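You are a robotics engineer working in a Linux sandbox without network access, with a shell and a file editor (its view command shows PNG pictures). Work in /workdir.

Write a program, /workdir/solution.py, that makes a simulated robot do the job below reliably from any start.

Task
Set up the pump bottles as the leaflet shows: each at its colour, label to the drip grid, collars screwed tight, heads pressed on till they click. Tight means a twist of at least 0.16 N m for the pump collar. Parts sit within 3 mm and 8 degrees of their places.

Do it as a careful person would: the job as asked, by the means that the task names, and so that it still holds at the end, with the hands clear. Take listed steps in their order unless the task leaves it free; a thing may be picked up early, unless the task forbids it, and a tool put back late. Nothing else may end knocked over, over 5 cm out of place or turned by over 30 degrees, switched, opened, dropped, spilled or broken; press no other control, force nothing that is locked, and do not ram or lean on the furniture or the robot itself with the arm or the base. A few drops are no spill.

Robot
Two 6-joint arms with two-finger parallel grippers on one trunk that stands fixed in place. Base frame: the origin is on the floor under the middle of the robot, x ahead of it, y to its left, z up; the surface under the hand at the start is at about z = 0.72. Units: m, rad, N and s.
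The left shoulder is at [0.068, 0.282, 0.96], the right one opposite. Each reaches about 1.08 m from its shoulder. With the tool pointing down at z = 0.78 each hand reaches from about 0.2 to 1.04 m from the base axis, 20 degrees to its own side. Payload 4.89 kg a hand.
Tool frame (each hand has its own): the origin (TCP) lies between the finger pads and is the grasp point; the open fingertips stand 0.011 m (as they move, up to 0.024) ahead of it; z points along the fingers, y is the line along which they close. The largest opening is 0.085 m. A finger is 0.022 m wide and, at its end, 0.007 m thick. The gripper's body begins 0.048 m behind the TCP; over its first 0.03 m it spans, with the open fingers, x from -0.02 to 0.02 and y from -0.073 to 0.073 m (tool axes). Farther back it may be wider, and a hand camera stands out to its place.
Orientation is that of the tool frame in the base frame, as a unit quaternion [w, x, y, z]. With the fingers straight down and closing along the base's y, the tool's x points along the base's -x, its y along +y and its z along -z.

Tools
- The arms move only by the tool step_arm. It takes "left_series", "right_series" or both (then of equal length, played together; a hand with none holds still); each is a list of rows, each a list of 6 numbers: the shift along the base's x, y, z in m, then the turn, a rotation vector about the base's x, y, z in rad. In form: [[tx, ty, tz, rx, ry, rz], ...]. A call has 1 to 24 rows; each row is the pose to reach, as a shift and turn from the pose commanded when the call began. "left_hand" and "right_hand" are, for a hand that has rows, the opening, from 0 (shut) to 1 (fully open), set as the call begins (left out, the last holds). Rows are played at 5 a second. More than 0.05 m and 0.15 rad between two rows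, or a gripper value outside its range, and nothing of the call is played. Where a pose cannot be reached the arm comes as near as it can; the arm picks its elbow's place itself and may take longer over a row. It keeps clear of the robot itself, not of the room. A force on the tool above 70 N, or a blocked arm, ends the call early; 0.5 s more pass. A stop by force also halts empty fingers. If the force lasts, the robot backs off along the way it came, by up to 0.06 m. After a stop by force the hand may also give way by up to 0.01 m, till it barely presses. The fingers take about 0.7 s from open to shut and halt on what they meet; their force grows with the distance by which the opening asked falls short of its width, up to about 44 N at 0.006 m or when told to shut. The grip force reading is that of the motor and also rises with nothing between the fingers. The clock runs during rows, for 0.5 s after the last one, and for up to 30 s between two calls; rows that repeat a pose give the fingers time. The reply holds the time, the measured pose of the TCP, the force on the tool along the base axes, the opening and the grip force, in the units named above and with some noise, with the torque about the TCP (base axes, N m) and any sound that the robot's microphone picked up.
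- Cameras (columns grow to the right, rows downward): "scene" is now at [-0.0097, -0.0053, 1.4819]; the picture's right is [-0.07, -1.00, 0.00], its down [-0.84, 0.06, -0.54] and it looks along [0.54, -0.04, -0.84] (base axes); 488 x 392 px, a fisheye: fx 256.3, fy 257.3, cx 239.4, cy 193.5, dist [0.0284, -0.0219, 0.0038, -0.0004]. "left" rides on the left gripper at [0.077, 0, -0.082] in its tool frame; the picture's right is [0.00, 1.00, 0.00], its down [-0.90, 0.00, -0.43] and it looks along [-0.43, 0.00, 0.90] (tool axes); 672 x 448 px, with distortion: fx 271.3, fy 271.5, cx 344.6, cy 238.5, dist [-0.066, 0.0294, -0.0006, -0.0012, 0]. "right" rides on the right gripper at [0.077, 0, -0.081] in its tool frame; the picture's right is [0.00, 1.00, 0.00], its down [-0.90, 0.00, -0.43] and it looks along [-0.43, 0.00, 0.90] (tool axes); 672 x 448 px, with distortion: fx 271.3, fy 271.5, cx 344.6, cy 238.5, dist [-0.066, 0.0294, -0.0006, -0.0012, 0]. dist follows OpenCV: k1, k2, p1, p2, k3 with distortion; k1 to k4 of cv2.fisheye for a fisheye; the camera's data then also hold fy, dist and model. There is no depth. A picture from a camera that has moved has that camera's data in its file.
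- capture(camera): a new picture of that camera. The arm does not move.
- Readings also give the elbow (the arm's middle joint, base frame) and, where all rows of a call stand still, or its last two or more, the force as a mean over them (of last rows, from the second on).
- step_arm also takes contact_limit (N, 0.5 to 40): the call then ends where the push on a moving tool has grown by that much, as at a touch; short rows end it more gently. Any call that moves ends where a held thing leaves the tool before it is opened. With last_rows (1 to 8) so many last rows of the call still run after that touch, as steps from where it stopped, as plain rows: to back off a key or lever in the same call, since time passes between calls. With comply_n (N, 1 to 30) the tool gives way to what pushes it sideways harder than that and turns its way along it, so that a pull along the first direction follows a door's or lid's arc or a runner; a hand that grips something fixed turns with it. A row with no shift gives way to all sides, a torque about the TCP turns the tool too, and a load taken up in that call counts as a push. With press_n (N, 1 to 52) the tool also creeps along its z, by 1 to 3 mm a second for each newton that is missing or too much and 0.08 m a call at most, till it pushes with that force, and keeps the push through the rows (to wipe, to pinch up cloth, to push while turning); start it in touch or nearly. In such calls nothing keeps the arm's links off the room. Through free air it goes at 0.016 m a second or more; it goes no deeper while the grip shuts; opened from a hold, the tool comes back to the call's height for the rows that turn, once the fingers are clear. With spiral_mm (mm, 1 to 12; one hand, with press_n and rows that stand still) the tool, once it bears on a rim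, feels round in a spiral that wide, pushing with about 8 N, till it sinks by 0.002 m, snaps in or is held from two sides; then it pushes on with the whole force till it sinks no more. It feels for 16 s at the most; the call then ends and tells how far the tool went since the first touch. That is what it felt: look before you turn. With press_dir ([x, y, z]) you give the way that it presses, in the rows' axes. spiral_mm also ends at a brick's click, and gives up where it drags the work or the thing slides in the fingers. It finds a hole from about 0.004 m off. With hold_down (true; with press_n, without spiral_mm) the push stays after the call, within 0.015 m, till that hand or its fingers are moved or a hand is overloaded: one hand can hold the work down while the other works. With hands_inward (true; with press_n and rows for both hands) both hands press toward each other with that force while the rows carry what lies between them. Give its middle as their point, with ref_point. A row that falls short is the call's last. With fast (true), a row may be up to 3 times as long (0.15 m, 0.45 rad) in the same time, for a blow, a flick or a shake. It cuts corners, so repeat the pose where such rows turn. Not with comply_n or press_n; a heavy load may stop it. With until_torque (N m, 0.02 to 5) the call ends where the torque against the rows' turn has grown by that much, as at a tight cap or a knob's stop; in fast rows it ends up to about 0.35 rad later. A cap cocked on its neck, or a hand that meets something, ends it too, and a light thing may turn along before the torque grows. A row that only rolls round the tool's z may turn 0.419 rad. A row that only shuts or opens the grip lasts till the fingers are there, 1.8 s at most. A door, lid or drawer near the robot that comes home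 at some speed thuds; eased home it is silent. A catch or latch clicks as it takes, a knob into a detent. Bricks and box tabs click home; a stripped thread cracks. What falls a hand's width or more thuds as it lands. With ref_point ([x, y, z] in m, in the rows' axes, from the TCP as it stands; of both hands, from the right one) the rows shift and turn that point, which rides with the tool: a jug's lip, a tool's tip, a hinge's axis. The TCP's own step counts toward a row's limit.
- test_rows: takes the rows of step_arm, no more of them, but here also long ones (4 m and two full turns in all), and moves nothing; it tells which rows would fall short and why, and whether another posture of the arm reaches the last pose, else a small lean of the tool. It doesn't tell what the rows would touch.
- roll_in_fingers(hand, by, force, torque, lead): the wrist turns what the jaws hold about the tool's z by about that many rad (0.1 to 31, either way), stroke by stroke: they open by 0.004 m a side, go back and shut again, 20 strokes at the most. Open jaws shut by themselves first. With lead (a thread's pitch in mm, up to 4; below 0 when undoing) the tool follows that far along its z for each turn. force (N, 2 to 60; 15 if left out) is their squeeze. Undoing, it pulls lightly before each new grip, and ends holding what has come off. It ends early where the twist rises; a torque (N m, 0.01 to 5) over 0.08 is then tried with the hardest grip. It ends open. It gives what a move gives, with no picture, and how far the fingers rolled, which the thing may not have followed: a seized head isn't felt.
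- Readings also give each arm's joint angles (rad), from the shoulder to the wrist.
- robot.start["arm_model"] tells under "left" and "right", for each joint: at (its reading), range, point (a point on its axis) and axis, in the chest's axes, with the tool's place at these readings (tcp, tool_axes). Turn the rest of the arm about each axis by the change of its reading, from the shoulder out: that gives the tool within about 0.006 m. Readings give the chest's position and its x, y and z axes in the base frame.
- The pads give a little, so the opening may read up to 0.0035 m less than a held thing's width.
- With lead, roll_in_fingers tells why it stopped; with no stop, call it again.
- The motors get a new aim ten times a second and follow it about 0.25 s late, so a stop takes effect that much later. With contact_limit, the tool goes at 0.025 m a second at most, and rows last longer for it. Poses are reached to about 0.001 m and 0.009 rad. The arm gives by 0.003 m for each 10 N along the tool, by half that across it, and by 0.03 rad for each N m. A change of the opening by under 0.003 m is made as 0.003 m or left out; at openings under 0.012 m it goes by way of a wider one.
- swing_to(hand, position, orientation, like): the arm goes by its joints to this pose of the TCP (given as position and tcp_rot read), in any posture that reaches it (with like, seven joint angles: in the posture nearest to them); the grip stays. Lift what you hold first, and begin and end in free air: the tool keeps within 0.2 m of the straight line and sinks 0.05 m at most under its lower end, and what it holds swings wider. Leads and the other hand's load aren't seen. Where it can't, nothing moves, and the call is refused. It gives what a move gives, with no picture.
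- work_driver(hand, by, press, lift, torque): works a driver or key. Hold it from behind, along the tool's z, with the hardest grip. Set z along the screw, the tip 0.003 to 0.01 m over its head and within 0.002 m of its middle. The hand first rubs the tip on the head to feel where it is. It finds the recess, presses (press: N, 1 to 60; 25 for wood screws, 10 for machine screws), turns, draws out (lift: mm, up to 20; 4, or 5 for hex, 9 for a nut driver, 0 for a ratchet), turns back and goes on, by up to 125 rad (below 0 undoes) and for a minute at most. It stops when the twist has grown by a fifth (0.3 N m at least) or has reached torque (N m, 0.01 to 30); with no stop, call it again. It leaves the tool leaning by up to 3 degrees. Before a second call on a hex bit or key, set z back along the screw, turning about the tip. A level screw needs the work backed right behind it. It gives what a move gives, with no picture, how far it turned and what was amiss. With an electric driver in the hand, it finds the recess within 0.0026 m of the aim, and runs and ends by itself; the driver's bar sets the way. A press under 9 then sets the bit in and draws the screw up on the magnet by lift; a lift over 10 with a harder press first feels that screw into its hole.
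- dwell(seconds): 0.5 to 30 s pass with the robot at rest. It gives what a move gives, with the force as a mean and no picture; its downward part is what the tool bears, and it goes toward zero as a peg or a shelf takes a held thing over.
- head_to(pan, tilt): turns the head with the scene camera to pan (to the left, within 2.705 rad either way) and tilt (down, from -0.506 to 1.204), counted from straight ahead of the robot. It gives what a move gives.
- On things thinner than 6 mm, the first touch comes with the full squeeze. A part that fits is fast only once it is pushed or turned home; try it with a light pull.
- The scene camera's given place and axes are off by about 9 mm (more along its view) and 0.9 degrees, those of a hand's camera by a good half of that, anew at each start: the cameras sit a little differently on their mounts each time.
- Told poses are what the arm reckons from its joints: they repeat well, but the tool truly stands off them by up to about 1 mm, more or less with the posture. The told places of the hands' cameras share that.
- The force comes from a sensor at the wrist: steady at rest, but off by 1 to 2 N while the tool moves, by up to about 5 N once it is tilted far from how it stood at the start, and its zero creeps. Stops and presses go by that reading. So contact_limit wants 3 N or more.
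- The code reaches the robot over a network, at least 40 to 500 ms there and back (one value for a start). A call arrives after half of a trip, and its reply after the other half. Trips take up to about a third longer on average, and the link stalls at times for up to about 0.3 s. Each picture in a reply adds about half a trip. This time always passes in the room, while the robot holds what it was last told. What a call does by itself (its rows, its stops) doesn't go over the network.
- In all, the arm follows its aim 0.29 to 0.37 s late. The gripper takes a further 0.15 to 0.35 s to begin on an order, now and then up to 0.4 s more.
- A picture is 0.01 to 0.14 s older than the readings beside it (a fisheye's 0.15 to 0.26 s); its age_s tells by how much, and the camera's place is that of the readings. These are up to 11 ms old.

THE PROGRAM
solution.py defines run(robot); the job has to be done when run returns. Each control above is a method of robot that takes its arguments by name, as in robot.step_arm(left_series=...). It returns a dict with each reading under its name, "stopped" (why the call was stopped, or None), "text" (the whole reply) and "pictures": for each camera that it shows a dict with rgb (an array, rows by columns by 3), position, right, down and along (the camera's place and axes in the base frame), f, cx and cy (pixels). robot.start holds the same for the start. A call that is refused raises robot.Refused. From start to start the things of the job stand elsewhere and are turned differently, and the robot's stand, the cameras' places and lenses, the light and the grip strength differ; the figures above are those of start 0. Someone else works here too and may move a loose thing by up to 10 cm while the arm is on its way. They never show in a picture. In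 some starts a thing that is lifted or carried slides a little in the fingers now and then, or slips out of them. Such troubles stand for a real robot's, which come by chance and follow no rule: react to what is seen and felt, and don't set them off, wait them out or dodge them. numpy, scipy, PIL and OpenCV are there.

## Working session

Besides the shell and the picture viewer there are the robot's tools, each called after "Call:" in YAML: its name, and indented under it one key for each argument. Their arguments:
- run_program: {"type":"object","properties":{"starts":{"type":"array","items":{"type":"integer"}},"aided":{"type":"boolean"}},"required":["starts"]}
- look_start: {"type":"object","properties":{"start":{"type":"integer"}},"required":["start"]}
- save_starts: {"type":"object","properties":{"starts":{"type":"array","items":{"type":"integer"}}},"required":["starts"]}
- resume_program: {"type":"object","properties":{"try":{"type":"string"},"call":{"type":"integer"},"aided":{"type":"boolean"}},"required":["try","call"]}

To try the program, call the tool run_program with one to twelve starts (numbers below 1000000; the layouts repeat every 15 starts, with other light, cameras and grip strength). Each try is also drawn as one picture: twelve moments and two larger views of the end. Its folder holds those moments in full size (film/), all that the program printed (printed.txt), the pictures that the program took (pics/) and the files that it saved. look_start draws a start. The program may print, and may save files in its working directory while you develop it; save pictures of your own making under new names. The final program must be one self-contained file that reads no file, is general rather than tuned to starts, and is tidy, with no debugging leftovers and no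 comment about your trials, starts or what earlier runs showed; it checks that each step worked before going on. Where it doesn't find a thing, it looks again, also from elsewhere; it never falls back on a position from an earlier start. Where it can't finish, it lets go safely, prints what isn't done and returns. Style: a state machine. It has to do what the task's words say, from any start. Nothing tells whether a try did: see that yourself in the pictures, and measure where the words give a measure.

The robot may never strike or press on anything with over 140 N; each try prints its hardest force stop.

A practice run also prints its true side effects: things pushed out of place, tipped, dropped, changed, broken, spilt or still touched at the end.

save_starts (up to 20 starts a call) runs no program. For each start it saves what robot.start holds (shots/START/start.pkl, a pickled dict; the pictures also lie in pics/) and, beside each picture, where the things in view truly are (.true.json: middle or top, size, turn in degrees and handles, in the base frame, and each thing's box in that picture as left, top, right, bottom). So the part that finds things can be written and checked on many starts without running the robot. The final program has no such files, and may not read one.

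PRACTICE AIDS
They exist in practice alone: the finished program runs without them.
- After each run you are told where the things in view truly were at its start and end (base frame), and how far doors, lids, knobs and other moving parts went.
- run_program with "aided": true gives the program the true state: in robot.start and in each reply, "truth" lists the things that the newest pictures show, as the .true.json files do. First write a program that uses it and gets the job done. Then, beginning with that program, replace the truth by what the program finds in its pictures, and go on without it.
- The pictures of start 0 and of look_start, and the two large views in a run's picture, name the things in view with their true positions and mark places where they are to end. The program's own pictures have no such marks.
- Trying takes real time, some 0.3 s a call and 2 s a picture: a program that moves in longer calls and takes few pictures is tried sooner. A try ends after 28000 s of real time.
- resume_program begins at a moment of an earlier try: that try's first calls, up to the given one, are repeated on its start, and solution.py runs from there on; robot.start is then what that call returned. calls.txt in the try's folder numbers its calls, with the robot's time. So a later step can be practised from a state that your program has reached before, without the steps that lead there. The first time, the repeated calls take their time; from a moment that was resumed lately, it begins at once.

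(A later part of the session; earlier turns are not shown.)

Call:
run_program:
  starts: [41,42,43,44,45,46,47,48,49,50,51,52]

```text
start 41: the program ran to its end; ended at 1007 s after 495 calls; force stops 0; side effects: none; picture: runs/046_start41/film.png
truly, at the start (base frame, m): bamboo bottle stand middle [0.776, 0.131, 0.74], turned -151.0 degrees; teal bottle middle [1.063, 0.284, 0.781], turned -124.0 degrees; pump insert middle [0.668, -0.127, 0.786], turned -130.0 degrees; orange bottle middle [1.023, 0.224, 0.781], turned -124.0 degrees; pump insert middle [0.625, -0.177, 0.786], turned -130.0 degrees; purple bottle middle [1.104, 0.345, 0.781], turned -124.0 degrees; pump insert middle [0.583, -0.226, 0.786], turned -130.0 degrees; drip grid middle [0.963, 0.351, 0.731], turned -124.0 degrees; pump collar middle [0.601, -0.067, 0.732], turned -130.0 degrees; pump head middle [0.54, -0.015, 0.733], turned -130.0 degrees; pump collar middle [0.557, -0.118, 0.732], turned -130.0 degrees; pump collar middle [0.513, -0.17, 0.732], turned -130.0 degrees; pump parts tray middle [0.561, -0.122, 0.766], turned -130.0 degrees; pump bottle leaflet middle [0.997, -0.128, 0.853], turned -135.0 degrees; empty bottle tray middle [1.013, 0.318, 0.728], turned -124.0 degrees
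truly, at the end (base frame, m): bamboo bottle stand middle [0.776, 0.131, 0.74], turned -151.0 degrees; teal bottle middle [0.857, 0.139, 0.789], turned -153.0 degrees; pump insert middle [0.858, 0.139, 0.819], turned -166.0 degrees; orange bottle middle [0.792, 0.103, 0.789], turned -153.0 degrees; pump insert middle [0.792, 0.103, 0.819], turned -165.0 degrees; purple bottle middle [0.726, 0.067, 0.789], turned -153.0 degrees; pump insert middle [0.726, 0.066, 0.819], turned -161.0 degrees; drip grid middle [0.756, 0.168, 0.739], turned -151.0 degrees; pump collar middle [0.857, 0.139, 0.842], turned -171.0 degrees; pump head middle [0.853, 0.148, 0.877], turned -153.0 degrees; pump collar middle [0.792, 0.103, 0.842], turned -173.0 degrees; pump head middle [0.787, 0.111, 0.877], turned -154.0 degrees; pump collar middle [0.726, 0.067, 0.842], turned -156.0 degrees; pump head middle [0.721, 0.075, 0.877], turned -154.0 degrees; pump parts tray middle [0.561, -0.122, 0.766], turned -130.0 degrees; pump bottle leaflet middle [0.997, -0.128, 0.853], turned -135.0 degrees
The pump bottles are set up.

start 42: the program ran to its end; ended at 966 s after 462 calls; force stops 0; side effects: none; picture: runs/046_start42/film.png
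truly, at the start (base frame, m): bamboo bottle stand middle [0.777, 0.053, 0.74], turned -144.0 degrees; teal bottle middle [0.999, 0.215, 0.781], turned -137.0 degrees; pump insert middle [0.639, -0.172, 0.786], turned -135.0 degrees; orange bottle middle [0.946, 0.166, 0.781], turned -137.0 degrees; pump insert middle [0.593, -0.218, 0.786], turned -135.0 degrees; purple bottle middle [1.053, 0.264, 0.781], turned -137.0 degrees; pump insert middle [0.547, -0.264, 0.786], turned -135.0 degrees; drip grid middle [0.918, 0.303, 0.731], turned -137.0 degrees; pump collar middle [0.577, -0.106, 0.732], turned -135.0 degrees; pump head middle [0.521, -0.05, 0.733], turned -135.0 degrees; pump collar middle [0.529, -0.154, 0.732], turned -135.0 degrees; pump head middle [0.473, -0.098, 0.733], turned -135.0 degrees; pump collar middle [0.481, -0.202, 0.732], turned -135.0 degrees; pump head middle [0.425, -0.146, 0.733], turned -135.0 degrees; pump parts tray middle [0.532, -0.158, 0.766], turned -135.0 degrees
truly, at the end (base frame, m): bamboo bottle stand middle [0.777, 0.053, 0.74], turned -144.0 degrees; teal bottle middle [0.857, 0.07, 0.789], turned -146.0 degrees; pump insert middle [0.857, 0.07, 0.819], turned -162.0 degrees; orange bottle middle [0.796, 0.027, 0.789], turned -146.0 degrees; pump insert middle [0.796, 0.027, 0.819], turned -144.0 degrees; purple bottle middle [0.735, -0.017, 0.789], turned -146.0 degrees; pump insert middle [0.735, -0.017, 0.819], turned -148.0 degrees; drip grid middle [0.753, 0.088, 0.739], turned -144.0 degrees; pump collar middle [0.857, 0.07, 0.842], turned -169.0 degrees; pump head middle [0.852, 0.078, 0.877], turned -145.0 degrees; pump collar middle [0.796, 0.027, 0.842], turned -154.0 degrees; pump head middle [0.791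, 0.035, 0.877], turned -146.0 degrees; pump collar middle [0.735, -0.017, 0.842], turned -158.0 degrees; pump head middle [0.73, -0.009, 0.877], turned -148.0 degrees; pump bottle leaflet middle [1.001, -0.141, 0.853], turned -140.0 degrees; pump parts tray middle [0.532, -0.158, 0.766], turned -135.0 degrees
The pump bottles are set up.

start 43: the program ran to its end; ended at 964 s after 469 calls; force stops 0; side effects: none; picture: runs/046_start43/film.png
truly, at the start (base frame, m): bamboo bottle stand middle [0.71, 0.115, 0.74], turned -115.0 degrees; teal bottle middle [0.975, 0.304, 0.781], turned -135.0 degrees; pump insert middle [0.568, -0.101, 0.786], turned -135.0 degrees; orange bottle middle [0.924, 0.253, 0.781], turned -135.0 degrees; pump insert middle [0.522, -0.147, 0.786], turned -135.0 degrees; purple bottle middle [1.026, 0.356, 0.781], turned -135.0 degrees; pump insert middle [0.476, -0.193, 0.786], turned -135.0 degrees; drip grid middle [0.889, 0.389, 0.731], turned -135.0 degrees; pump collar middle [0.506, -0.035, 0.732], turned -135.0 degrees; pump head middle [0.45, 0.021, 0.733], turned -135.0 degrees; pump collar middle [0.458, -0.083, 0.732], turned -135.0 degrees; pump head middle [0.402, -0.027, 0.733], turned -135.0 degrees; pump collar middle [0.41, -0.132, 0.732], turned -135.0 degrees; pump head middle [0.354, -0.075, 0.733], turned -135.0 degrees; pump parts tray middle [0.462, -0.087, 0.766], turned -135.0 degrees; pump bottle leaflet middle [0.884, -0.097, 0.853], turned -130.0 degrees
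truly, at the end (base frame, m): bamboo bottle stand middle [0.711, 0.115, 0.74], turned -115.0 degrees; teal bottle middle [0.771, 0.17, 0.789], turned -116.0 degrees; pump insert middle [0.771, 0.169, 0.819], turned -133.0 degrees; orange bottle middle [0.74, 0.102, 0.789], turned -116.0 degrees; pump insert middle [0.74, 0.102, 0.819], turned -103.0 degrees; purple bottle middle [0.708, 0.034, 0.789], turned -117.0 degrees; pump insert middle [0.708, 0.033, 0.819], turned -118.0 degrees; drip grid middle [0.671, 0.133, 0.739], turned -115.0 degrees; pump collar middle [0.771, 0.17, 0.842], turned -139.0 degrees; pump head middle [0.763, 0.174, 0.877], turned -117.0 degrees; pump collar middle [0.74, 0.102, 0.842], turned -124.0 degrees; pump head middle [0.731, 0.106, 0.877], turned -117.0 degrees; pump collar middle [0.708, 0.034, 0.842], turned -124.0 degrees; pump head middle [0.699, 0.038, 0.878], turned -117.0 degrees; pump bottle leaflet middle [0.884, -0.097, 0.853], turned -130.0 degrees; pump parts tray middle [0.462, -0.087, 0.766], turned -135.0 degrees
The pump bottles are set up.

start 44: the program ran to its end; ended at 1074 s after 452 calls; force stops 0; side effects: none; picture: runs/046_start44/film.png
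truly, at the start (base frame, m): bamboo bottle stand middle [0.71, 0.143, 0.74], turned -101.0 degrees; teal bottle middle [0.989, 0.324, 0.781], turned -138.0 degrees; pump insert middle [0.568, -0.101, 0.786], turned -135.0 degrees; orange bottle middle [0.935, 0.275, 0.781], turned -138.0 degrees; pump insert middle [0.522, -0.147, 0.786], turned -135.0 degrees; purple bottle middle [1.044, 0.372, 0.781], turned -138.0 degrees; pump insert middle [0.476, -0.193, 0.786], turned -135.0 degrees; drip grid middle [0.91, 0.414, 0.731], turned -138.0 degrees; pump collar middle [0.506, -0.035, 0.732], turned -135.0 degrees; pump head middle [0.45, 0.021, 0.733], turned -135.0 degrees; pump collar middle [0.476, -0.115, 0.732], turned 90.0 degrees; pump head middle [0.402, -0.027, 0.733], turned -135.0 degrees; pump collar middle [0.41, -0.132, 0.732], turned -135.0 degrees; pump head middle [0.354, -0.075, 0.733], turned -135.0 degrees; pump bottle leaflet middle [0.895, -0.114, 0.853], turned -132.0 degrees; pump parts tray middle [0.462, -0.087, 0.766], turned -135.0 degrees
truly, at the end (base frame, m): bamboo bottle stand middle [0.711, 0.143, 0.74], turned -101.0 degrees; teal bottle middle [0.756, 0.21, 0.789], turned -103.0 degrees; pump insert middle [0.757, 0.211, 0.819], turned -115.0 degrees; orange bottle middle [0.742, 0.137, 0.789], turned -103.0 degrees; pump insert middle [0.742, 0.137, 0.819], turned -104.0 degrees; purple bottle middle [0.728, 0.063, 0.789], turned -103.0 degrees; pump insert middle [0.728, 0.063, 0.819], turned -103.0 degrees; drip grid middle [0.668, 0.152, 0.739], turned -101.0 degrees; pump collar middle [0.756, 0.21, 0.842], turned -126.0 degrees; pump head middle [0.747, 0.213, 0.878], turned -102.0 degrees; pump collar middle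 [0.728, 0.063, 0.842], turned 114.0 degrees; pump head middle [0.733, 0.139, 0.877], turned -104.0 degrees; pump collar middle [0.742, 0.137, 0.842], turned -111.0 degrees; pump head middle [0.718, 0.066, 0.877], turned -103.0 degrees; pump bottle leaflet middle [0.895, -0.114, 0.853], turned -132.0 degrees; tile sponge middle [1.068, -0.205, 0.997]
The pump bottles are set up.

start 45: the program ran to its end; ended at 1182 s after 417 calls; force stops 0; side effects: none; picture: runs/046_start45/film.png
truly, at the start (base frame, m): bamboo bottle stand middle [0.717, 0.121, 0.74], turned -105.0 degrees; teal bottle middle [1.03, 0.301, 0.781], turned -129.0 degrees; pump insert middle [0.604, -0.129, 0.786], turned -134.0 degrees; orange bottle middle [0.984, 0.244, 0.781], turned -129.0 degrees; pump insert middle [0.559, -0.175, 0.786], turned -134.0 degrees; purple bottle middle [1.075, 0.358, 0.781], turned -129.0 degrees; pump insert middle [0.514, -0.222, 0.786], turned -134.0 degrees; drip grid middle [0.936, 0.376, 0.731], turned -129.0 degrees; pump collar middle [0.542, -0.064, 0.732], turned -134.0 degrees; pump head middle [0.485, -0.008, 0.733], turned -134.0 degrees; pump collar middle [0.509, -0.116, 0.732], turned 106.0 degrees; pump head middle [0.437, -0.057, 0.733], turned -134.0 degrees; pump collar middle [0.447, -0.161, 0.732], turned -134.0 degrees; pump head middle [0.39, -0.106, 0.733], turned -134.0 degrees; pump parts tray middle [0.498, -0.116, 0.766], turned -134.0 degrees; pump bottle leaflet middle [0.92, -0.138, 0.853], turned -135.0 degrees
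truly, at the end (base frame, m): bamboo bottle stand middle [0.717, 0.121, 0.74], turned -105.0 degrees; teal bottle middle [0.768, 0.185, 0.789], turned -107.0 degrees; orange bottle middle [0.748, 0.112, 0.789], turned -107.0 degrees; pump insert middle [0.748, 0.112, 0.819], turned -106.0 degrees; purple bottle middle [0.728, 0.04, 0.789], turned -106.0 degrees; pump insert middle [0.728, 0.04, 0.819], turned -105.0 degrees; drip grid middle [0.676, 0.132, 0.739], turned -106.0 degrees; pump collar middle [0.57, -0.149, 0.732], turned -127.0 degrees; pump head middle [0.485, -0.008, 0.733], turned -134.0 degrees; pump collar middle [0.768, 0.185, 0.842], turned 127.0 degrees; pump head middle [0.437, -0.057, 0.733], turned -134.0 degrees; pump collar middle [0.748, 0.112, 0.842], turned -114.0 degrees; pump head middle [0.39, -0.106, 0.733], turned -134.0 degrees; pump parts tray middle [0.498, -0.116, 0.766], turned -134.0 degrees; pump bottle leaflet middle [0.92, -0.138, 0.853], turned -135.0 degrees
No way to take the collar where it is.
No way to take the collar where it is.
No way to take the collar where it is.
No way to take the collar where it is.
No way to take the collar where it is.
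No way to take the collar where it is.
Not done: collar tight on the purple bottle; head clicked onto the teal bottle; head clicked onto the orange bottle; head clicked onto the purple bottle

start 46: the program ran to its end; ended at 1174 s after 528 calls; force stops 0; side effects: none; picture: runs/046_start46/film.png
truly, at the start (base frame, m): bamboo bottle stand middle [0.684, 0.075, 0.74], turned -117.0 degrees; teal bottle middle [0.966, 0.251, 0.781], turned -134.0 degrees; pump insert middle [0.603, -0.136, 0.786], turned -135.0 degrees; orange bottle middle [0.916, 0.199, 0.781], turned -134.0 degrees; pump insert middle [0.557, -0.182, 0.786], turned -135.0 degrees; purple bottle middle [1.016, 0.304, 0.781], turned -134.0 degrees; pump insert middle [0.511, -0.228, 0.786], turned -135.0 degrees; drip grid middle [0.905, 0.334, 0.731], turned 44.0 degrees; pump collar middle [0.542, -0.071, 0.732], turned -135.0 degrees; pump head middle [0.485, -0.014, 0.733], turned -135.0 degrees; pump collar middle [0.494, -0.119, 0.732], turned -135.0 degrees; pump head middle [0.437, -0.062, 0.733], turned -135.0 degrees; pump collar middle [0.445, -0.167, 0.732], turned -135.0 degrees; pump head middle [0.389, -0.111, 0.733], turned -135.0 degrees; pump parts tray middle [0.497, -0.122, 0.766], turned -135.0 degrees; empty bottle tray middle [0.922, 0.293, 0.728], turned -134.0 degrees
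truly, at the end (base frame, m): bamboo bottle stand middle [0.684, 0.075, 0.74], turned -118.0 degrees; teal bottle middle [0.747, 0.126, 0.789], turned -119.0 degrees; pump insert middle [0.747, 0.126, 0.819], turned -137.0 degrees; orange bottle middle [0.712, 0.06, 0.789], turned -119.0 degrees; pump insert middle [0.713, 0.06, 0.819], turned -122.0 degrees; purple bottle middle [0.678, -0.007, 0.789], turned -119.0 degrees; pump insert middle [0.677, -0.007, 0.819], turned -120.0 degrees; drip grid middle [0.646, 0.095, 0.739], turned 62.0 degrees; pump collar middle [0.747, 0.126, 0.842], turned -142.0 degrees; pump head middle [0.739, 0.131, 0.878], turned -119.0 degrees; pump collar middle [0.712, 0.06, 0.842], turned -128.0 degrees; pump head middle [0.704, 0.064, 0.877], turned -120.0 degrees; pump collar middle [0.678, -0.007, 0.842], turned -127.0 degrees; pump head middle [0.669, -0.002, 0.877], turned -120.0 degrees; pump parts tray middle [0.497, -0.122, 0.766], turned -135.0 degrees; pump bottle leaflet middle [0.954, -0.131, 0.853], turned -128.0 degrees
Interrupted in GRASP: stopped in row 3 (left hand): the held thing left the tool; the commanded pose is now the measured one
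The pump bottles are set up.

start 47: the program ran to its end; ended at 1084 s after 497 calls; force stops 0; side effects: none; picture: runs/046_start47/film.png
truly, at the start (base frame, m): bamboo bottle stand middle [0.734, 0.083, 0.74], turned -115.0 degrees; teal bottle middle [1.036, 0.274, 0.781], turned -139.0 degrees; pump insert middle [0.604, -0.139, 0.786], turned -137.0 degrees; orange bottle middle [0.981, 0.227, 0.781], turned -139.0 degrees; pump insert middle [0.556, -0.183, 0.786], turned -137.0 degrees; purple bottle middle [1.091, 0.322, 0.781], turned -139.0 degrees; pump insert middle [0.509, -0.228, 0.786], turned -137.0 degrees; drip grid middle [0.957, 0.365, 0.731], turned -139.0 degrees; pump collar middle [0.545, -0.071, 0.732], turned -137.0 degrees; pump head middle [0.491, -0.013, 0.733], turned -137.0 degrees; pump collar middle [0.557, -0.124, 0.732], turned 130.0 degrees; pump head middle [0.441, -0.059, 0.733], turned -137.0 degrees; pump collar middle [0.445, -0.164, 0.732], turned -137.0 degrees; pump head middle [0.391, -0.105, 0.733], turned -137.0 degrees; pump parts tray middle [0.499, -0.121, 0.766], turned -137.0 degrees
truly, at the end (base frame, m): bamboo bottle stand middle [0.734, 0.083, 0.74], turned -116.0 degrees; teal bottle middle [0.796, 0.137, 0.789], turned -117.0 degrees; pump insert middle [0.796, 0.137, 0.819], turned -137.0 degrees; orange bottle middle [0.763, 0.069, 0.789], turned -117.0 degrees; pump insert middle [0.763, 0.069, 0.819], turned -120.0 degrees; purple bottle middle [0.731, 0.002, 0.789], turned -117.0 degrees; pump insert middle [0.731, 0.001, 0.819], turned -118.0 degrees; drip grid middle [0.696, 0.102, 0.739], turned -116.0 degrees; pump collar middle [0.796, 0.137, 0.842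], turned -142.0 degrees; pump head middle [0.787, 0.141, 0.877], turned -118.0 degrees; pump collar middle [0.731, 0.002, 0.842], turned 140.0 degrees; pump head middle [0.755, 0.073, 0.877], turned -118.0 degrees; pump collar middle [0.763, 0.069, 0.842], turned -127.0 degrees; pump head middle [0.723, 0.006, 0.877], turned -117.0 degrees; pump bottle leaflet middle [0.963, -0.143, 0.853], turned -138.0 degrees; pump parts tray middle [0.499, -0.121, 0.766], turned -137.0 degrees
The pump bottles are set up.

start 48: the program ran to its end; ended at 1074 s after 470 calls; force stops 0; side effects: none; picture: runs/046_start48/film.png
truly, at the start (base frame, m): bamboo bottle stand middle [0.767, 0.151, 0.74], turned -136.0 degrees; teal bottle middle [1.069, 0.352, 0.781], turned -134.0 degrees; pump insert middle [0.674, -0.062, 0.786], turned -132.0 degrees; orange bottle middle [1.018, 0.3, 0.781], turned -134.0 degrees; pump insert middle [0.631, -0.11, 0.786], turned -132.0 degrees; purple bottle middle [1.119, 0.405, 0.781], turned -134.0 degrees; pump insert middle [0.588, -0.159, 0.786], turned -132.0 degrees; drip grid middle [0.983, 0.436, 0.731], turned -134.0 degrees; pump collar middle [0.609, 0.001, 0.732], turned -132.0 degrees; pump head middle [0.55, 0.053, 0.733], turned -132.0 degrees; pump collar middle [0.565, -0.029, 0.732], turned -21.0 degrees; pump head middle [0.504, 0.003, 0.733], turned -132.0 degrees; pump collar middle [0.519, -0.101, 0.732], turned -132.0 degrees; pump head middle [0.459, -0.048, 0.733], turned -132.0 degrees; pump parts tray middle [0.568, -0.054, 0.766], turned -132.0 degrees
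truly, at the end (base frame, m): bamboo bottle stand middle [0.767, 0.151, 0.74], turned -136.0 degrees; teal bottle middle [0.843, 0.18, 0.789], turned -138.0 degrees; pump insert middle [0.789, 0.127, 0.819], turned -153.0 degrees; orange bottle middle [0.789, 0.128, 0.789], turned -138.0 degrees; pump insert middle [0.843, 0.18, 0.819], turned -148.0 degrees; purple bottle middle [0.735, 0.076, 0.789], turned -138.0 degrees; pump insert middle [0.736, 0.076, 0.819], turned -135.0 degrees; drip grid middle [0.738, 0.182, 0.739], turned -136.0 degrees; pump collar middle [0.789, 0.128, 0.842], turned -159.0 degrees; pump head middle [0.783, 0.135, 0.877], turned -140.0 degrees; pump collar middle [0.843, 0.18, 0.842], turned -63.0 degrees; pump head middle [0.837, 0.187, 0.877], turned -139.0 degrees; pump collar middle [0.735, 0.076, 0.842], turned -142.0 degrees; pump head middle [0.729, 0.083, 0.877], turned -138.0 degrees; pump parts tray middle [0.568, -0.054, 0.766], turned -132.0 degrees; pump bottle leaflet middle [1.042, -0.012, 0.853], turned -127.0 degrees
The pump bottles are set up.

start 49: the program ran to its end; ended at 1035 s after 453 calls; force stops 0; side effects: none; picture: runs/046_start49/film.png
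truly, at the start (base frame, m): bamboo bottle stand middle [0.706, 0.196, 0.74], turned -118.0 degrees; teal bottle middle [0.953, 0.365, 0.781], turned -130.0 degrees; pump insert middle [0.565, -0.035, 0.786], turned -137.0 degrees; orange bottle middle [0.907, 0.309, 0.781], turned -130.0 degrees; pump insert middle [0.517, -0.079, 0.786], turned -137.0 degrees; purple bottle middle [1.0, 0.42, 0.781], turned -130.0 degrees; pump insert middle [0.47, -0.123, 0.786], turned -137.0 degrees; drip grid middle [0.862, 0.442, 0.731], turned -130.0 degrees; pump collar middle [0.506, 0.034, 0.732], turned -137.0 degrees; pump head middle [0.452, 0.092, 0.733], turned -137.0 degrees; pump collar middle [0.456, -0.013, 0.732], turned -137.0 degrees; pump head middle [0.402, 0.046, 0.733], turned -137.0 degrees; pump collar middle [0.406, -0.059, 0.732], turned -137.0 degrees; pump head middle [0.352, 0.0, 0.733], turned -137.0 degrees; pump parts tray middle [0.46, -0.016, 0.766], turned -137.0 degrees; pump bottle leaflet middle [0.868, -0.035, 0.853], turned -139.0 degrees
truly, at the end (base frame, m): bamboo bottle stand middle [0.706, 0.196, 0.74], turned -118.0 degrees; teal bottle middle [0.77, 0.247, 0.789], turned -120.0 degrees; pump insert middle [0.734, 0.181, 0.819], turned -131.0 degrees; orange bottle middle [0.734, 0.181, 0.789], turned -120.0 degrees; pump insert middle [0.77, 0.247, 0.819], turned -139.0 degrees; purple bottle middle [0.699, 0.114, 0.789], turned -120.0 degrees; pump insert middle [0.699, 0.114, 0.819], turned -121.0 degrees; drip grid middle [0.668, 0.217, 0.739], turned -118.0 degrees; pump collar middle [0.734, 0.181, 0.842], turned -145.0 degrees; pump head middle [0.726, 0.186, 0.877], turned -121.0 degrees; pump collar middle [0.77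, 0.247, 0.842], turned -148.0 degrees; pump head middle [0.762, 0.251, 0.878], turned -121.0 degrees; pump collar middle [0.699, 0.114, 0.842], turned -130.0 degrees; pump head middle [0.691, 0.119, 0.877], turned -120.0 degrees; pump bottle leaflet middle [0.868, -0.035, 0.853], turned -139.0 degrees; pump parts tray middle [0.46, -0.016, 0.766], turned -137.0 degrees
The pump bottles are set up.

start 50: the program ran to its end; ended at 1113 s after 458 calls; force stops 0; side effects: none; picture: runs/046_start50/film.png
truly, at the start (base frame, m): bamboo bottle stand middle [0.704, 0.102, 0.74], turned -143.0 degrees; teal bottle middle [0.963, 0.247, 0.781], turned -140.0 degrees; pump insert middle [0.599, -0.129, 0.786], turned -133.0 degrees; orange bottle middle [0.908, 0.2, 0.781], turned -140.0 degrees; pump insert middle [0.555, -0.176, 0.786], turned -133.0 degrees; purple bottle middle [1.018, 0.294, 0.781], turned -140.0 degrees; pump insert middle [0.511, -0.224, 0.786], turned -133.0 degrees; drip grid middle [0.902, 0.334, 0.731], turned -104.0 degrees; pump collar middle [0.534, -0.065, 0.732], turned -133.0 degrees; pump head middle [0.476, -0.011, 0.733], turned -133.0 degrees; pump collar middle [0.488, -0.115, 0.732], turned -133.0 degrees; pump head middle [0.43, -0.062, 0.733], turned -133.0 degrees; pump collar middle [0.442, -0.165, 0.732], turned -133.0 degrees; pump head middle [0.384, -0.112, 0.733], turned -133.0 degrees; pump parts tray middle [0.492, -0.119, 0.766], turned -133.0 degrees; empty bottle tray middle [0.924, 0.293, 0.728], turned -140.0 degrees
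truly, at the end (base frame, m): bamboo bottle stand middle [0.704, 0.102, 0.74], turned -143.0 degrees; teal bottle middle [0.783, 0.121, 0.789], turned -145.0 degrees; pump insert middle [0.783, 0.121, 0.819], turned -158.0 degrees; orange bottle middle [0.723, 0.076, 0.789], turned -145.0 degrees; pump insert middle [0.723, 0.076, 0.819], turned -130.0 degrees; purple bottle middle [0.663, 0.031, 0.789], turned -145.0 degrees; pump insert middle [0.663, 0.032, 0.819], turned -124.0 degrees; drip grid middle [0.679, 0.136, 0.739], turned 37.0 degrees; pump collar middle [0.783, 0.121, 0.842], turned -166.0 degrees; pump head middle [0.778, 0.128, 0.877], turned -144.0 degrees; pump collar middle [0.723, 0.076, 0.842], turned -151.0 degrees; pump head middle [0.718, 0.084, 0.878], turned -145.0 degrees; pump collar middle [0.663, 0.031, 0.842], turned -150.0 degrees; pump head middle [0.658, 0.04, 0.877], turned -145.0 degrees; pump parts tray middle [0.492, -0.119, 0.766], turned -133.0 degrees; pump bottle leaflet middle [0.963, -0.072, 0.853], turned -136.0 degrees
The pump bottles are set up.

start 51: the program ran to its end; ended at 993 s after 457 calls; force stops 0; side effects: none; picture: runs/046_start51/film.png
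truly, at the start (base frame, m): bamboo bottle stand middle [0.724, 0.122, 0.74], turned -122.0 degrees; teal bottle middle [0.976, 0.267, 0.781], turned -138.0 degrees; pump insert middle [0.6, -0.131, 0.786], turned -133.0 degrees; orange bottle middle [0.921, 0.219, 0.781], turned -138.0 degrees; pump insert middle [0.556, -0.179, 0.786], turned -133.0 degrees; purple bottle middle [1.03, 0.316, 0.781], turned -138.0 degrees; pump insert middle [0.512, -0.227, 0.786], turned -133.0 degrees; drip grid middle [0.896, 0.357, 0.731], turned -138.0 degrees; pump collar middle [0.536, -0.068, 0.732], turned -133.0 degrees; pump head middle [0.477, -0.014, 0.733], turned -133.0 degrees; pump collar middle [0.49, -0.118, 0.732], turned -133.0 degrees; pump head middle [0.431, -0.064, 0.733], turned -133.0 degrees; pump collar middle [0.444, -0.168, 0.732], turned -133.0 degrees; pump head middle [0.385, -0.115, 0.733], turned -133.0 degrees; pump parts tray middle [0.493, -0.122, 0.766], turned -133.0 degrees
truly, at the end (base frame, m): bamboo bottle stand middle [0.724, 0.122, 0.74], turned -122.0 degrees; teal bottle middle [0.791, 0.169, 0.789], turned -123.0 degrees; pump insert middle [0.79, 0.168, 0.819], turned -138.0 degrees; orange bottle middle [0.751, 0.105, 0.789], turned -123.0 degrees; pump insert middle [0.75, 0.105, 0.819], turned -123.0 degrees; purple bottle middle [0.711, 0.042, 0.789], turned -123.0 degrees; pump insert middle [0.711, 0.041, 0.819], turned -123.0 degrees; drip grid middle [0.687, 0.145, 0.739], turned -122.0 degrees; pump collar middle [0.791, 0.169, 0.842], turned -145.0 degrees; pump head middle [0.782, 0.174, 0.877], turned -124.0 degrees; pump collar middle [0.751, 0.105, 0.842], turned -129.0 degrees; pump head middle [0.742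, 0.11, 0.877], turned -124.0 degrees; pump collar middle [0.711, 0.042, 0.842], turned -128.0 degrees; pump head middle [0.703, 0.047, 0.877], turned -124.0 degrees; pump bottle leaflet middle [0.967, -0.129, 0.853], turned -132.0 degrees; pump parts tray middle [0.493, -0.122, 0.766], turned -133.0 degrees
The pump bottles are set up.

start 52: the program ran to its end; ended at 1029 s after 471 calls; force stops 0; side effects: none; picture: runs/046_start52/film.png
truly, at the start (base frame, m): bamboo bottle stand middle [0.769, 0.067, 0.74], turned -127.0 degrees; teal bottle middle [1.027, 0.215, 0.781], turned -136.0 degrees; pump insert middle [0.64, -0.167, 0.786], turned -131.0 degrees; orange bottle middle [0.974, 0.165, 0.781], turned -136.0 degrees; pump insert middle [0.598, -0.216, 0.786], turned -131.0 degrees; purple bottle middle [1.079, 0.266, 0.781], turned -136.0 degrees; pump insert middle [0.555, -0.265, 0.786], turned -131.0 degrees; drip grid middle [0.943, 0.302, 0.731], turned -136.0 degrees; pump collar middle [0.575, -0.106, 0.732], turned -131.0 degrees; pump head middle [0.515, -0.054, 0.733], turned -131.0 degrees; pump collar middle [0.53, -0.157, 0.732], turned -131.0 degrees; pump head middle [0.47, -0.105, 0.733], turned -131.0 degrees; pump collar middle [0.485, -0.209, 0.732], turned -131.0 degrees; pump head middle [0.425, -0.156, 0.733], turned -131.0 degrees; pump parts tray middle [0.534, -0.161, 0.766], turned -131.0 degrees; pump bottle leaflet middle [0.986, -0.138, 0.853], turned -130.0 degrees
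truly, at the end (base frame, m): bamboo bottle stand middle [0.769, 0.067, 0.74], turned -127.0 degrees; teal bottle middle [0.84, 0.107, 0.789], turned -129.0 degrees; pump insert middle [0.84, 0.107, 0.819], turned -143.0 degrees; orange bottle middle [0.795, 0.047, 0.789], turned -129.0 degrees; pump insert middle [0.794, 0.048, 0.819], turned -117.0 degrees; purple bottle middle [0.75, -0.012, 0.789], turned -129.0 degrees; pump insert middle [0.749, -0.013, 0.819], turned -122.0 degrees; drip grid middle [0.735, 0.093, 0.739], turned -127.0 degrees; pump collar middle [0.84, 0.107, 0.842], turned -150.0 degrees; pump head middle [0.833, 0.114, 0.877], turned -131.0 degrees; pump collar middle [0.795, 0.047, 0.842], turned -133.0 degrees; pump head middle [0.787, 0.054, 0.877], turned -129.0 degrees; pump collar middle [0.75, -0.012, 0.842], turned -132.0 degrees; pump head middle [0.742, -0.006, 0.877], turned -130.0 degrees; pump bottle leaflet middle [0.986, -0.138, 0.853], turned -130.0 degrees; pump parts tray middle [0.534, -0.161, 0.766], turned -131.0 degrees
The pump bottles are set up.
```

View /workdir/runs/046_start45/film.png

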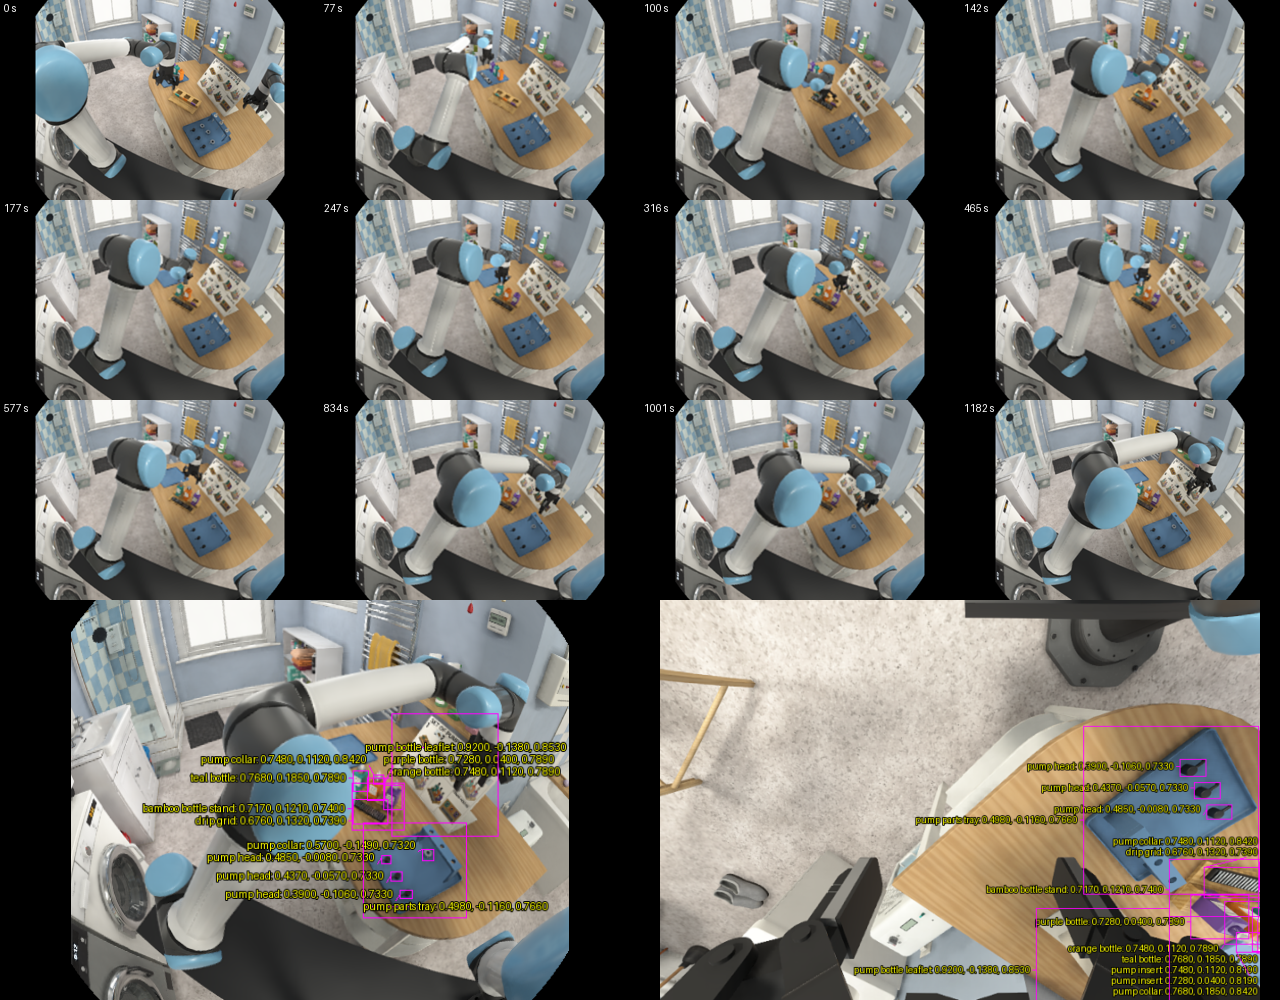

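```bash
cd /workdir && cat dev/seg.sh dev/over.sh; cat dev/trace.py | head -80; grep -n "^[A-Z=]" runs/046_start45/trace.txt | head -5; wc runs/046_start45/trace.txt; ls runs/046_start45/pics | wc -l
```

```text
#!/bin/sh
# seg.sh RUN 'start regex' [n-th match] [lines]
awk -v pat="$2" -v n="${3:-1}" '$0~pat{c++} c>=n' runs/$1/trace.txt | sed 's/; the commanded.*//; s/stopped in row [0-9]* : //' | cut -c1-${5:-150} | head -${4:-50}
#!/bin/sh
# retries and oddities of all tries of a run
cd /workdir/runs; for d in $1_start*; do echo "== $d: $(grep "^[A-Z_]* [2-9]\|^LOOK\|^RECOV\|^GIVE\|^SET_\|^ALIGN\|^PRESS\|DROPPED\|ABANDON" $d/trace.txt | grep -v "^VERIFY 2 collar\|^VERIFY 2 head" | sed 's/ bottle.*//; s/ in its frame//; s/ the / /' | tr '\n' ';' | cut -c1-${2:-400})"; done


# ---- development trace (not part of the final program)
import time as _time
_log=open('trace.txt','w')
def _say(*a): print(*a,file=_log,flush=True)
def _f(p): return '%s y%.1f l%.1f'%((p.p*1e3).round(1),p.yaw/DEG,p.lean/DEG)
_names={id(v):k for k,v in list(globals().items()) if isinstance(v,Shape)}
def _nm(s): return _names.get(id(s)) or _names[id(s.parts[0][0])]+'+%d'%(len(s.parts)-1)
_quiet=[0]; _fits=[]; _depth=[0]; _n=[0]; _job=[None]
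_fit_shape,_find=fit_shape,find
def fit_shape(shape,pose,*a,**k):
    f=_fit_shape(shape,pose,*a,**k)
    if not _depth[0] and not (_quiet[0] and not isinstance(shape,Assembly)): _say('    fit',_nm(shape),'d',((f.pose.p-pose.p)*1e3).round(1),(turn_of(f.pose.R@pose.R.T)/DEG).round(1),'n',f.count,'s %.2f'%f.support)
    _fits.append(f)
    return f
def find(look,views,*a,**k):
    _depth[0]+=1; t=_time.process_time(); r=_find(look,views,*a,**k); _depth[0]-=1
    _say('    find',_nm(look.shape),'%.1fs'%(_time.process_time()-t),' | '.join('%s n%d s%.2f'%(_f(f.pose),f.count,f.support) for f in r)); return r
_step,_look=Arm.step,Arm.look
def _step2(s,rows,opening=None,**o):
    try: return _step(s,rows,opening,**dict(o))
    finally:
        _n[0]+=1; r=s.reply; extra=[l for l in r['text'].split('\n') if not l.startswith(('left_','right_','chest','head pan','clock','left joints','right joints'))]
        _say('  #%d t%.0f'%(_n[0],r['clock']),'r%d'%len(rows),'' if opening is None else 'o=%.0f'%(opening*1e3),' '.join('%s=%s'%(k[:5],v) for k,v in o.items() if k!='press_dir'),(s.pose.p*1e3).round(1),'j%.2f'%s.wrist,'F',r[s.side+'_ft_force'],'Tz %.2f'%s.twist,'o%.1f'%(s.opening*1e3),' '.join(extra).replace('(left hand)','').replace('the force on the tool changed by as much as was asked','touch')[:150])
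def _look2(s):
    _n[0]+=1; _say('  #%d look'%_n[0]); return _look(s)
Arm.step,Arm.look=_step2,_look2
_plan,_layby=Planner.plan,Planner.layby; _pd=[0]
def _tool(T): P=Posture(T); return 'heading %.0f tilt %.0f stretch %.3f roll %.2f'%(np.arctan2(-T.R[0,1],T.R[1,1])/DEG,np.sign(T.R[2,0])*-(np.pi-T.lean)/DEG,P.stretch,P.roll)
def _plan2(s,pose):
    t=_time.process_time(); _pd[0]+=1; p=_plan(s,pose); _pd[0]-=1
    if not _pd[0]: _say('    plan %.1fs'%(_time.process_time()-t),_f(pose),p and _tool(p.take)+' cost %.1f w %.1f'%(p.cost,p.width*1e3))
    return p
def _layby2(s,plan):
    t=_time.process_time(); _pd[0]+=1; p=_layby(s,plan); _pd[0]-=1
    if not _pd[0]: _say('    layby %.1fs'%(_time.process_time()-t),p and _f(p)+' '+_tool(p@plan.grip))
    return p
Planner.plan,Planner.layby=_plan2,_layby2
_tfind=Tumbled.find; _recs=[]
import pickle as _pk
def _tfind2(s,views,centre,radius,screens,hints=()):
    _depth[0]+=1; t=_time.process_time(); r=_tfind(s,views,centre,radius,screens,hints); _depth[0]-=1
    _say('    tumbled',_nm(s.shape),'%.1fs'%(_time.process_time()-t),' | '.join('%s n%d s%.2f'%(_f(f.pose),f.count,f.support) for f in r))
    _recs.append(dict(call=_n[0],n=len(views),shape=_nm(s.shape),feature=s.feature,centre=centre,radius=radius,screens=[(_nm(a),b.p,b.R) for a,b in screens],hints=[(b.p,b.R) for b in hints],mount=(views[0].mount.p,views[0].mount.R),found=[(f.pose.p,f.pose.R,f.support) for f in r]))
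    _pk.dump(_recs,open('tumbled.pkl','wb')); return r
Tumbled.find=_tfind2
def _wrap(name):
    m=getattr(Job,name)
    def w(s):
        _job[0]=s; _say(name.upper(),s.visits[State[name.upper()]],s.step.name if s.step else ''); return m(s)
    setattr(Job,name,w)
for _s in State:
    if _s is not State.DONE: _wrap(_s.name.lower())
_fl,_ex=Job.follow_load,Job.examine
def _fl2(s,view):
    _quiet[0]=1; _fits.clear(); a=s.load()[0][1]; _fl(s,view); b=s.load()[0][1]; _quiet[0]=0; T=s.arm.pose.R
    _say('    load',_nm(s.thing.shape),'d',((b.p-a.p)@T*1e3).round(1),(turn_of(b.R@a.R.T)@T/DEG).round(1),'n',_fits[0].count,'firm %.2f best %.2f'%(_fits[0].support,max(f.support for f in _fits)))
def _ex2(s,step):
    _quiet[0]=1; seat,f=_ex(s,step); _quiet[0]=0; p=step.kind.turned_like(f.pose,seat)
    _say('    exam',_nm(step.kind.shape),'d',((p.p-seat.p)*1e3).round(1),(turn_of(p.R@seat.R.T)/DEG).round(1),'n',f.count,'s %.2f'%f.support); return seat,f
Job.follow_load,Job.examine=_fl2,_ex2
_sweep=Planner.sweep
def _sweep2(s,shape,pose):
    t=_time.process_time(); p=_sweep(s,shape,pose)
    _say('    sweep %.1fs'%(_time.process_time()-t),_f(pose),p and _tool(p[0])+' shift %s'%((p[1].p-p[0].p)*1e3).round())
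    return p
Planner.sweep=_sweep2
1:PARK 1 
3:SURVEY 1 
22:CALIBRATE 1 
42:TAKE_STOCK 1 
52:CHOOSE 1 
  799  9185 49543 runs/046_start45/trace.txt
240
```

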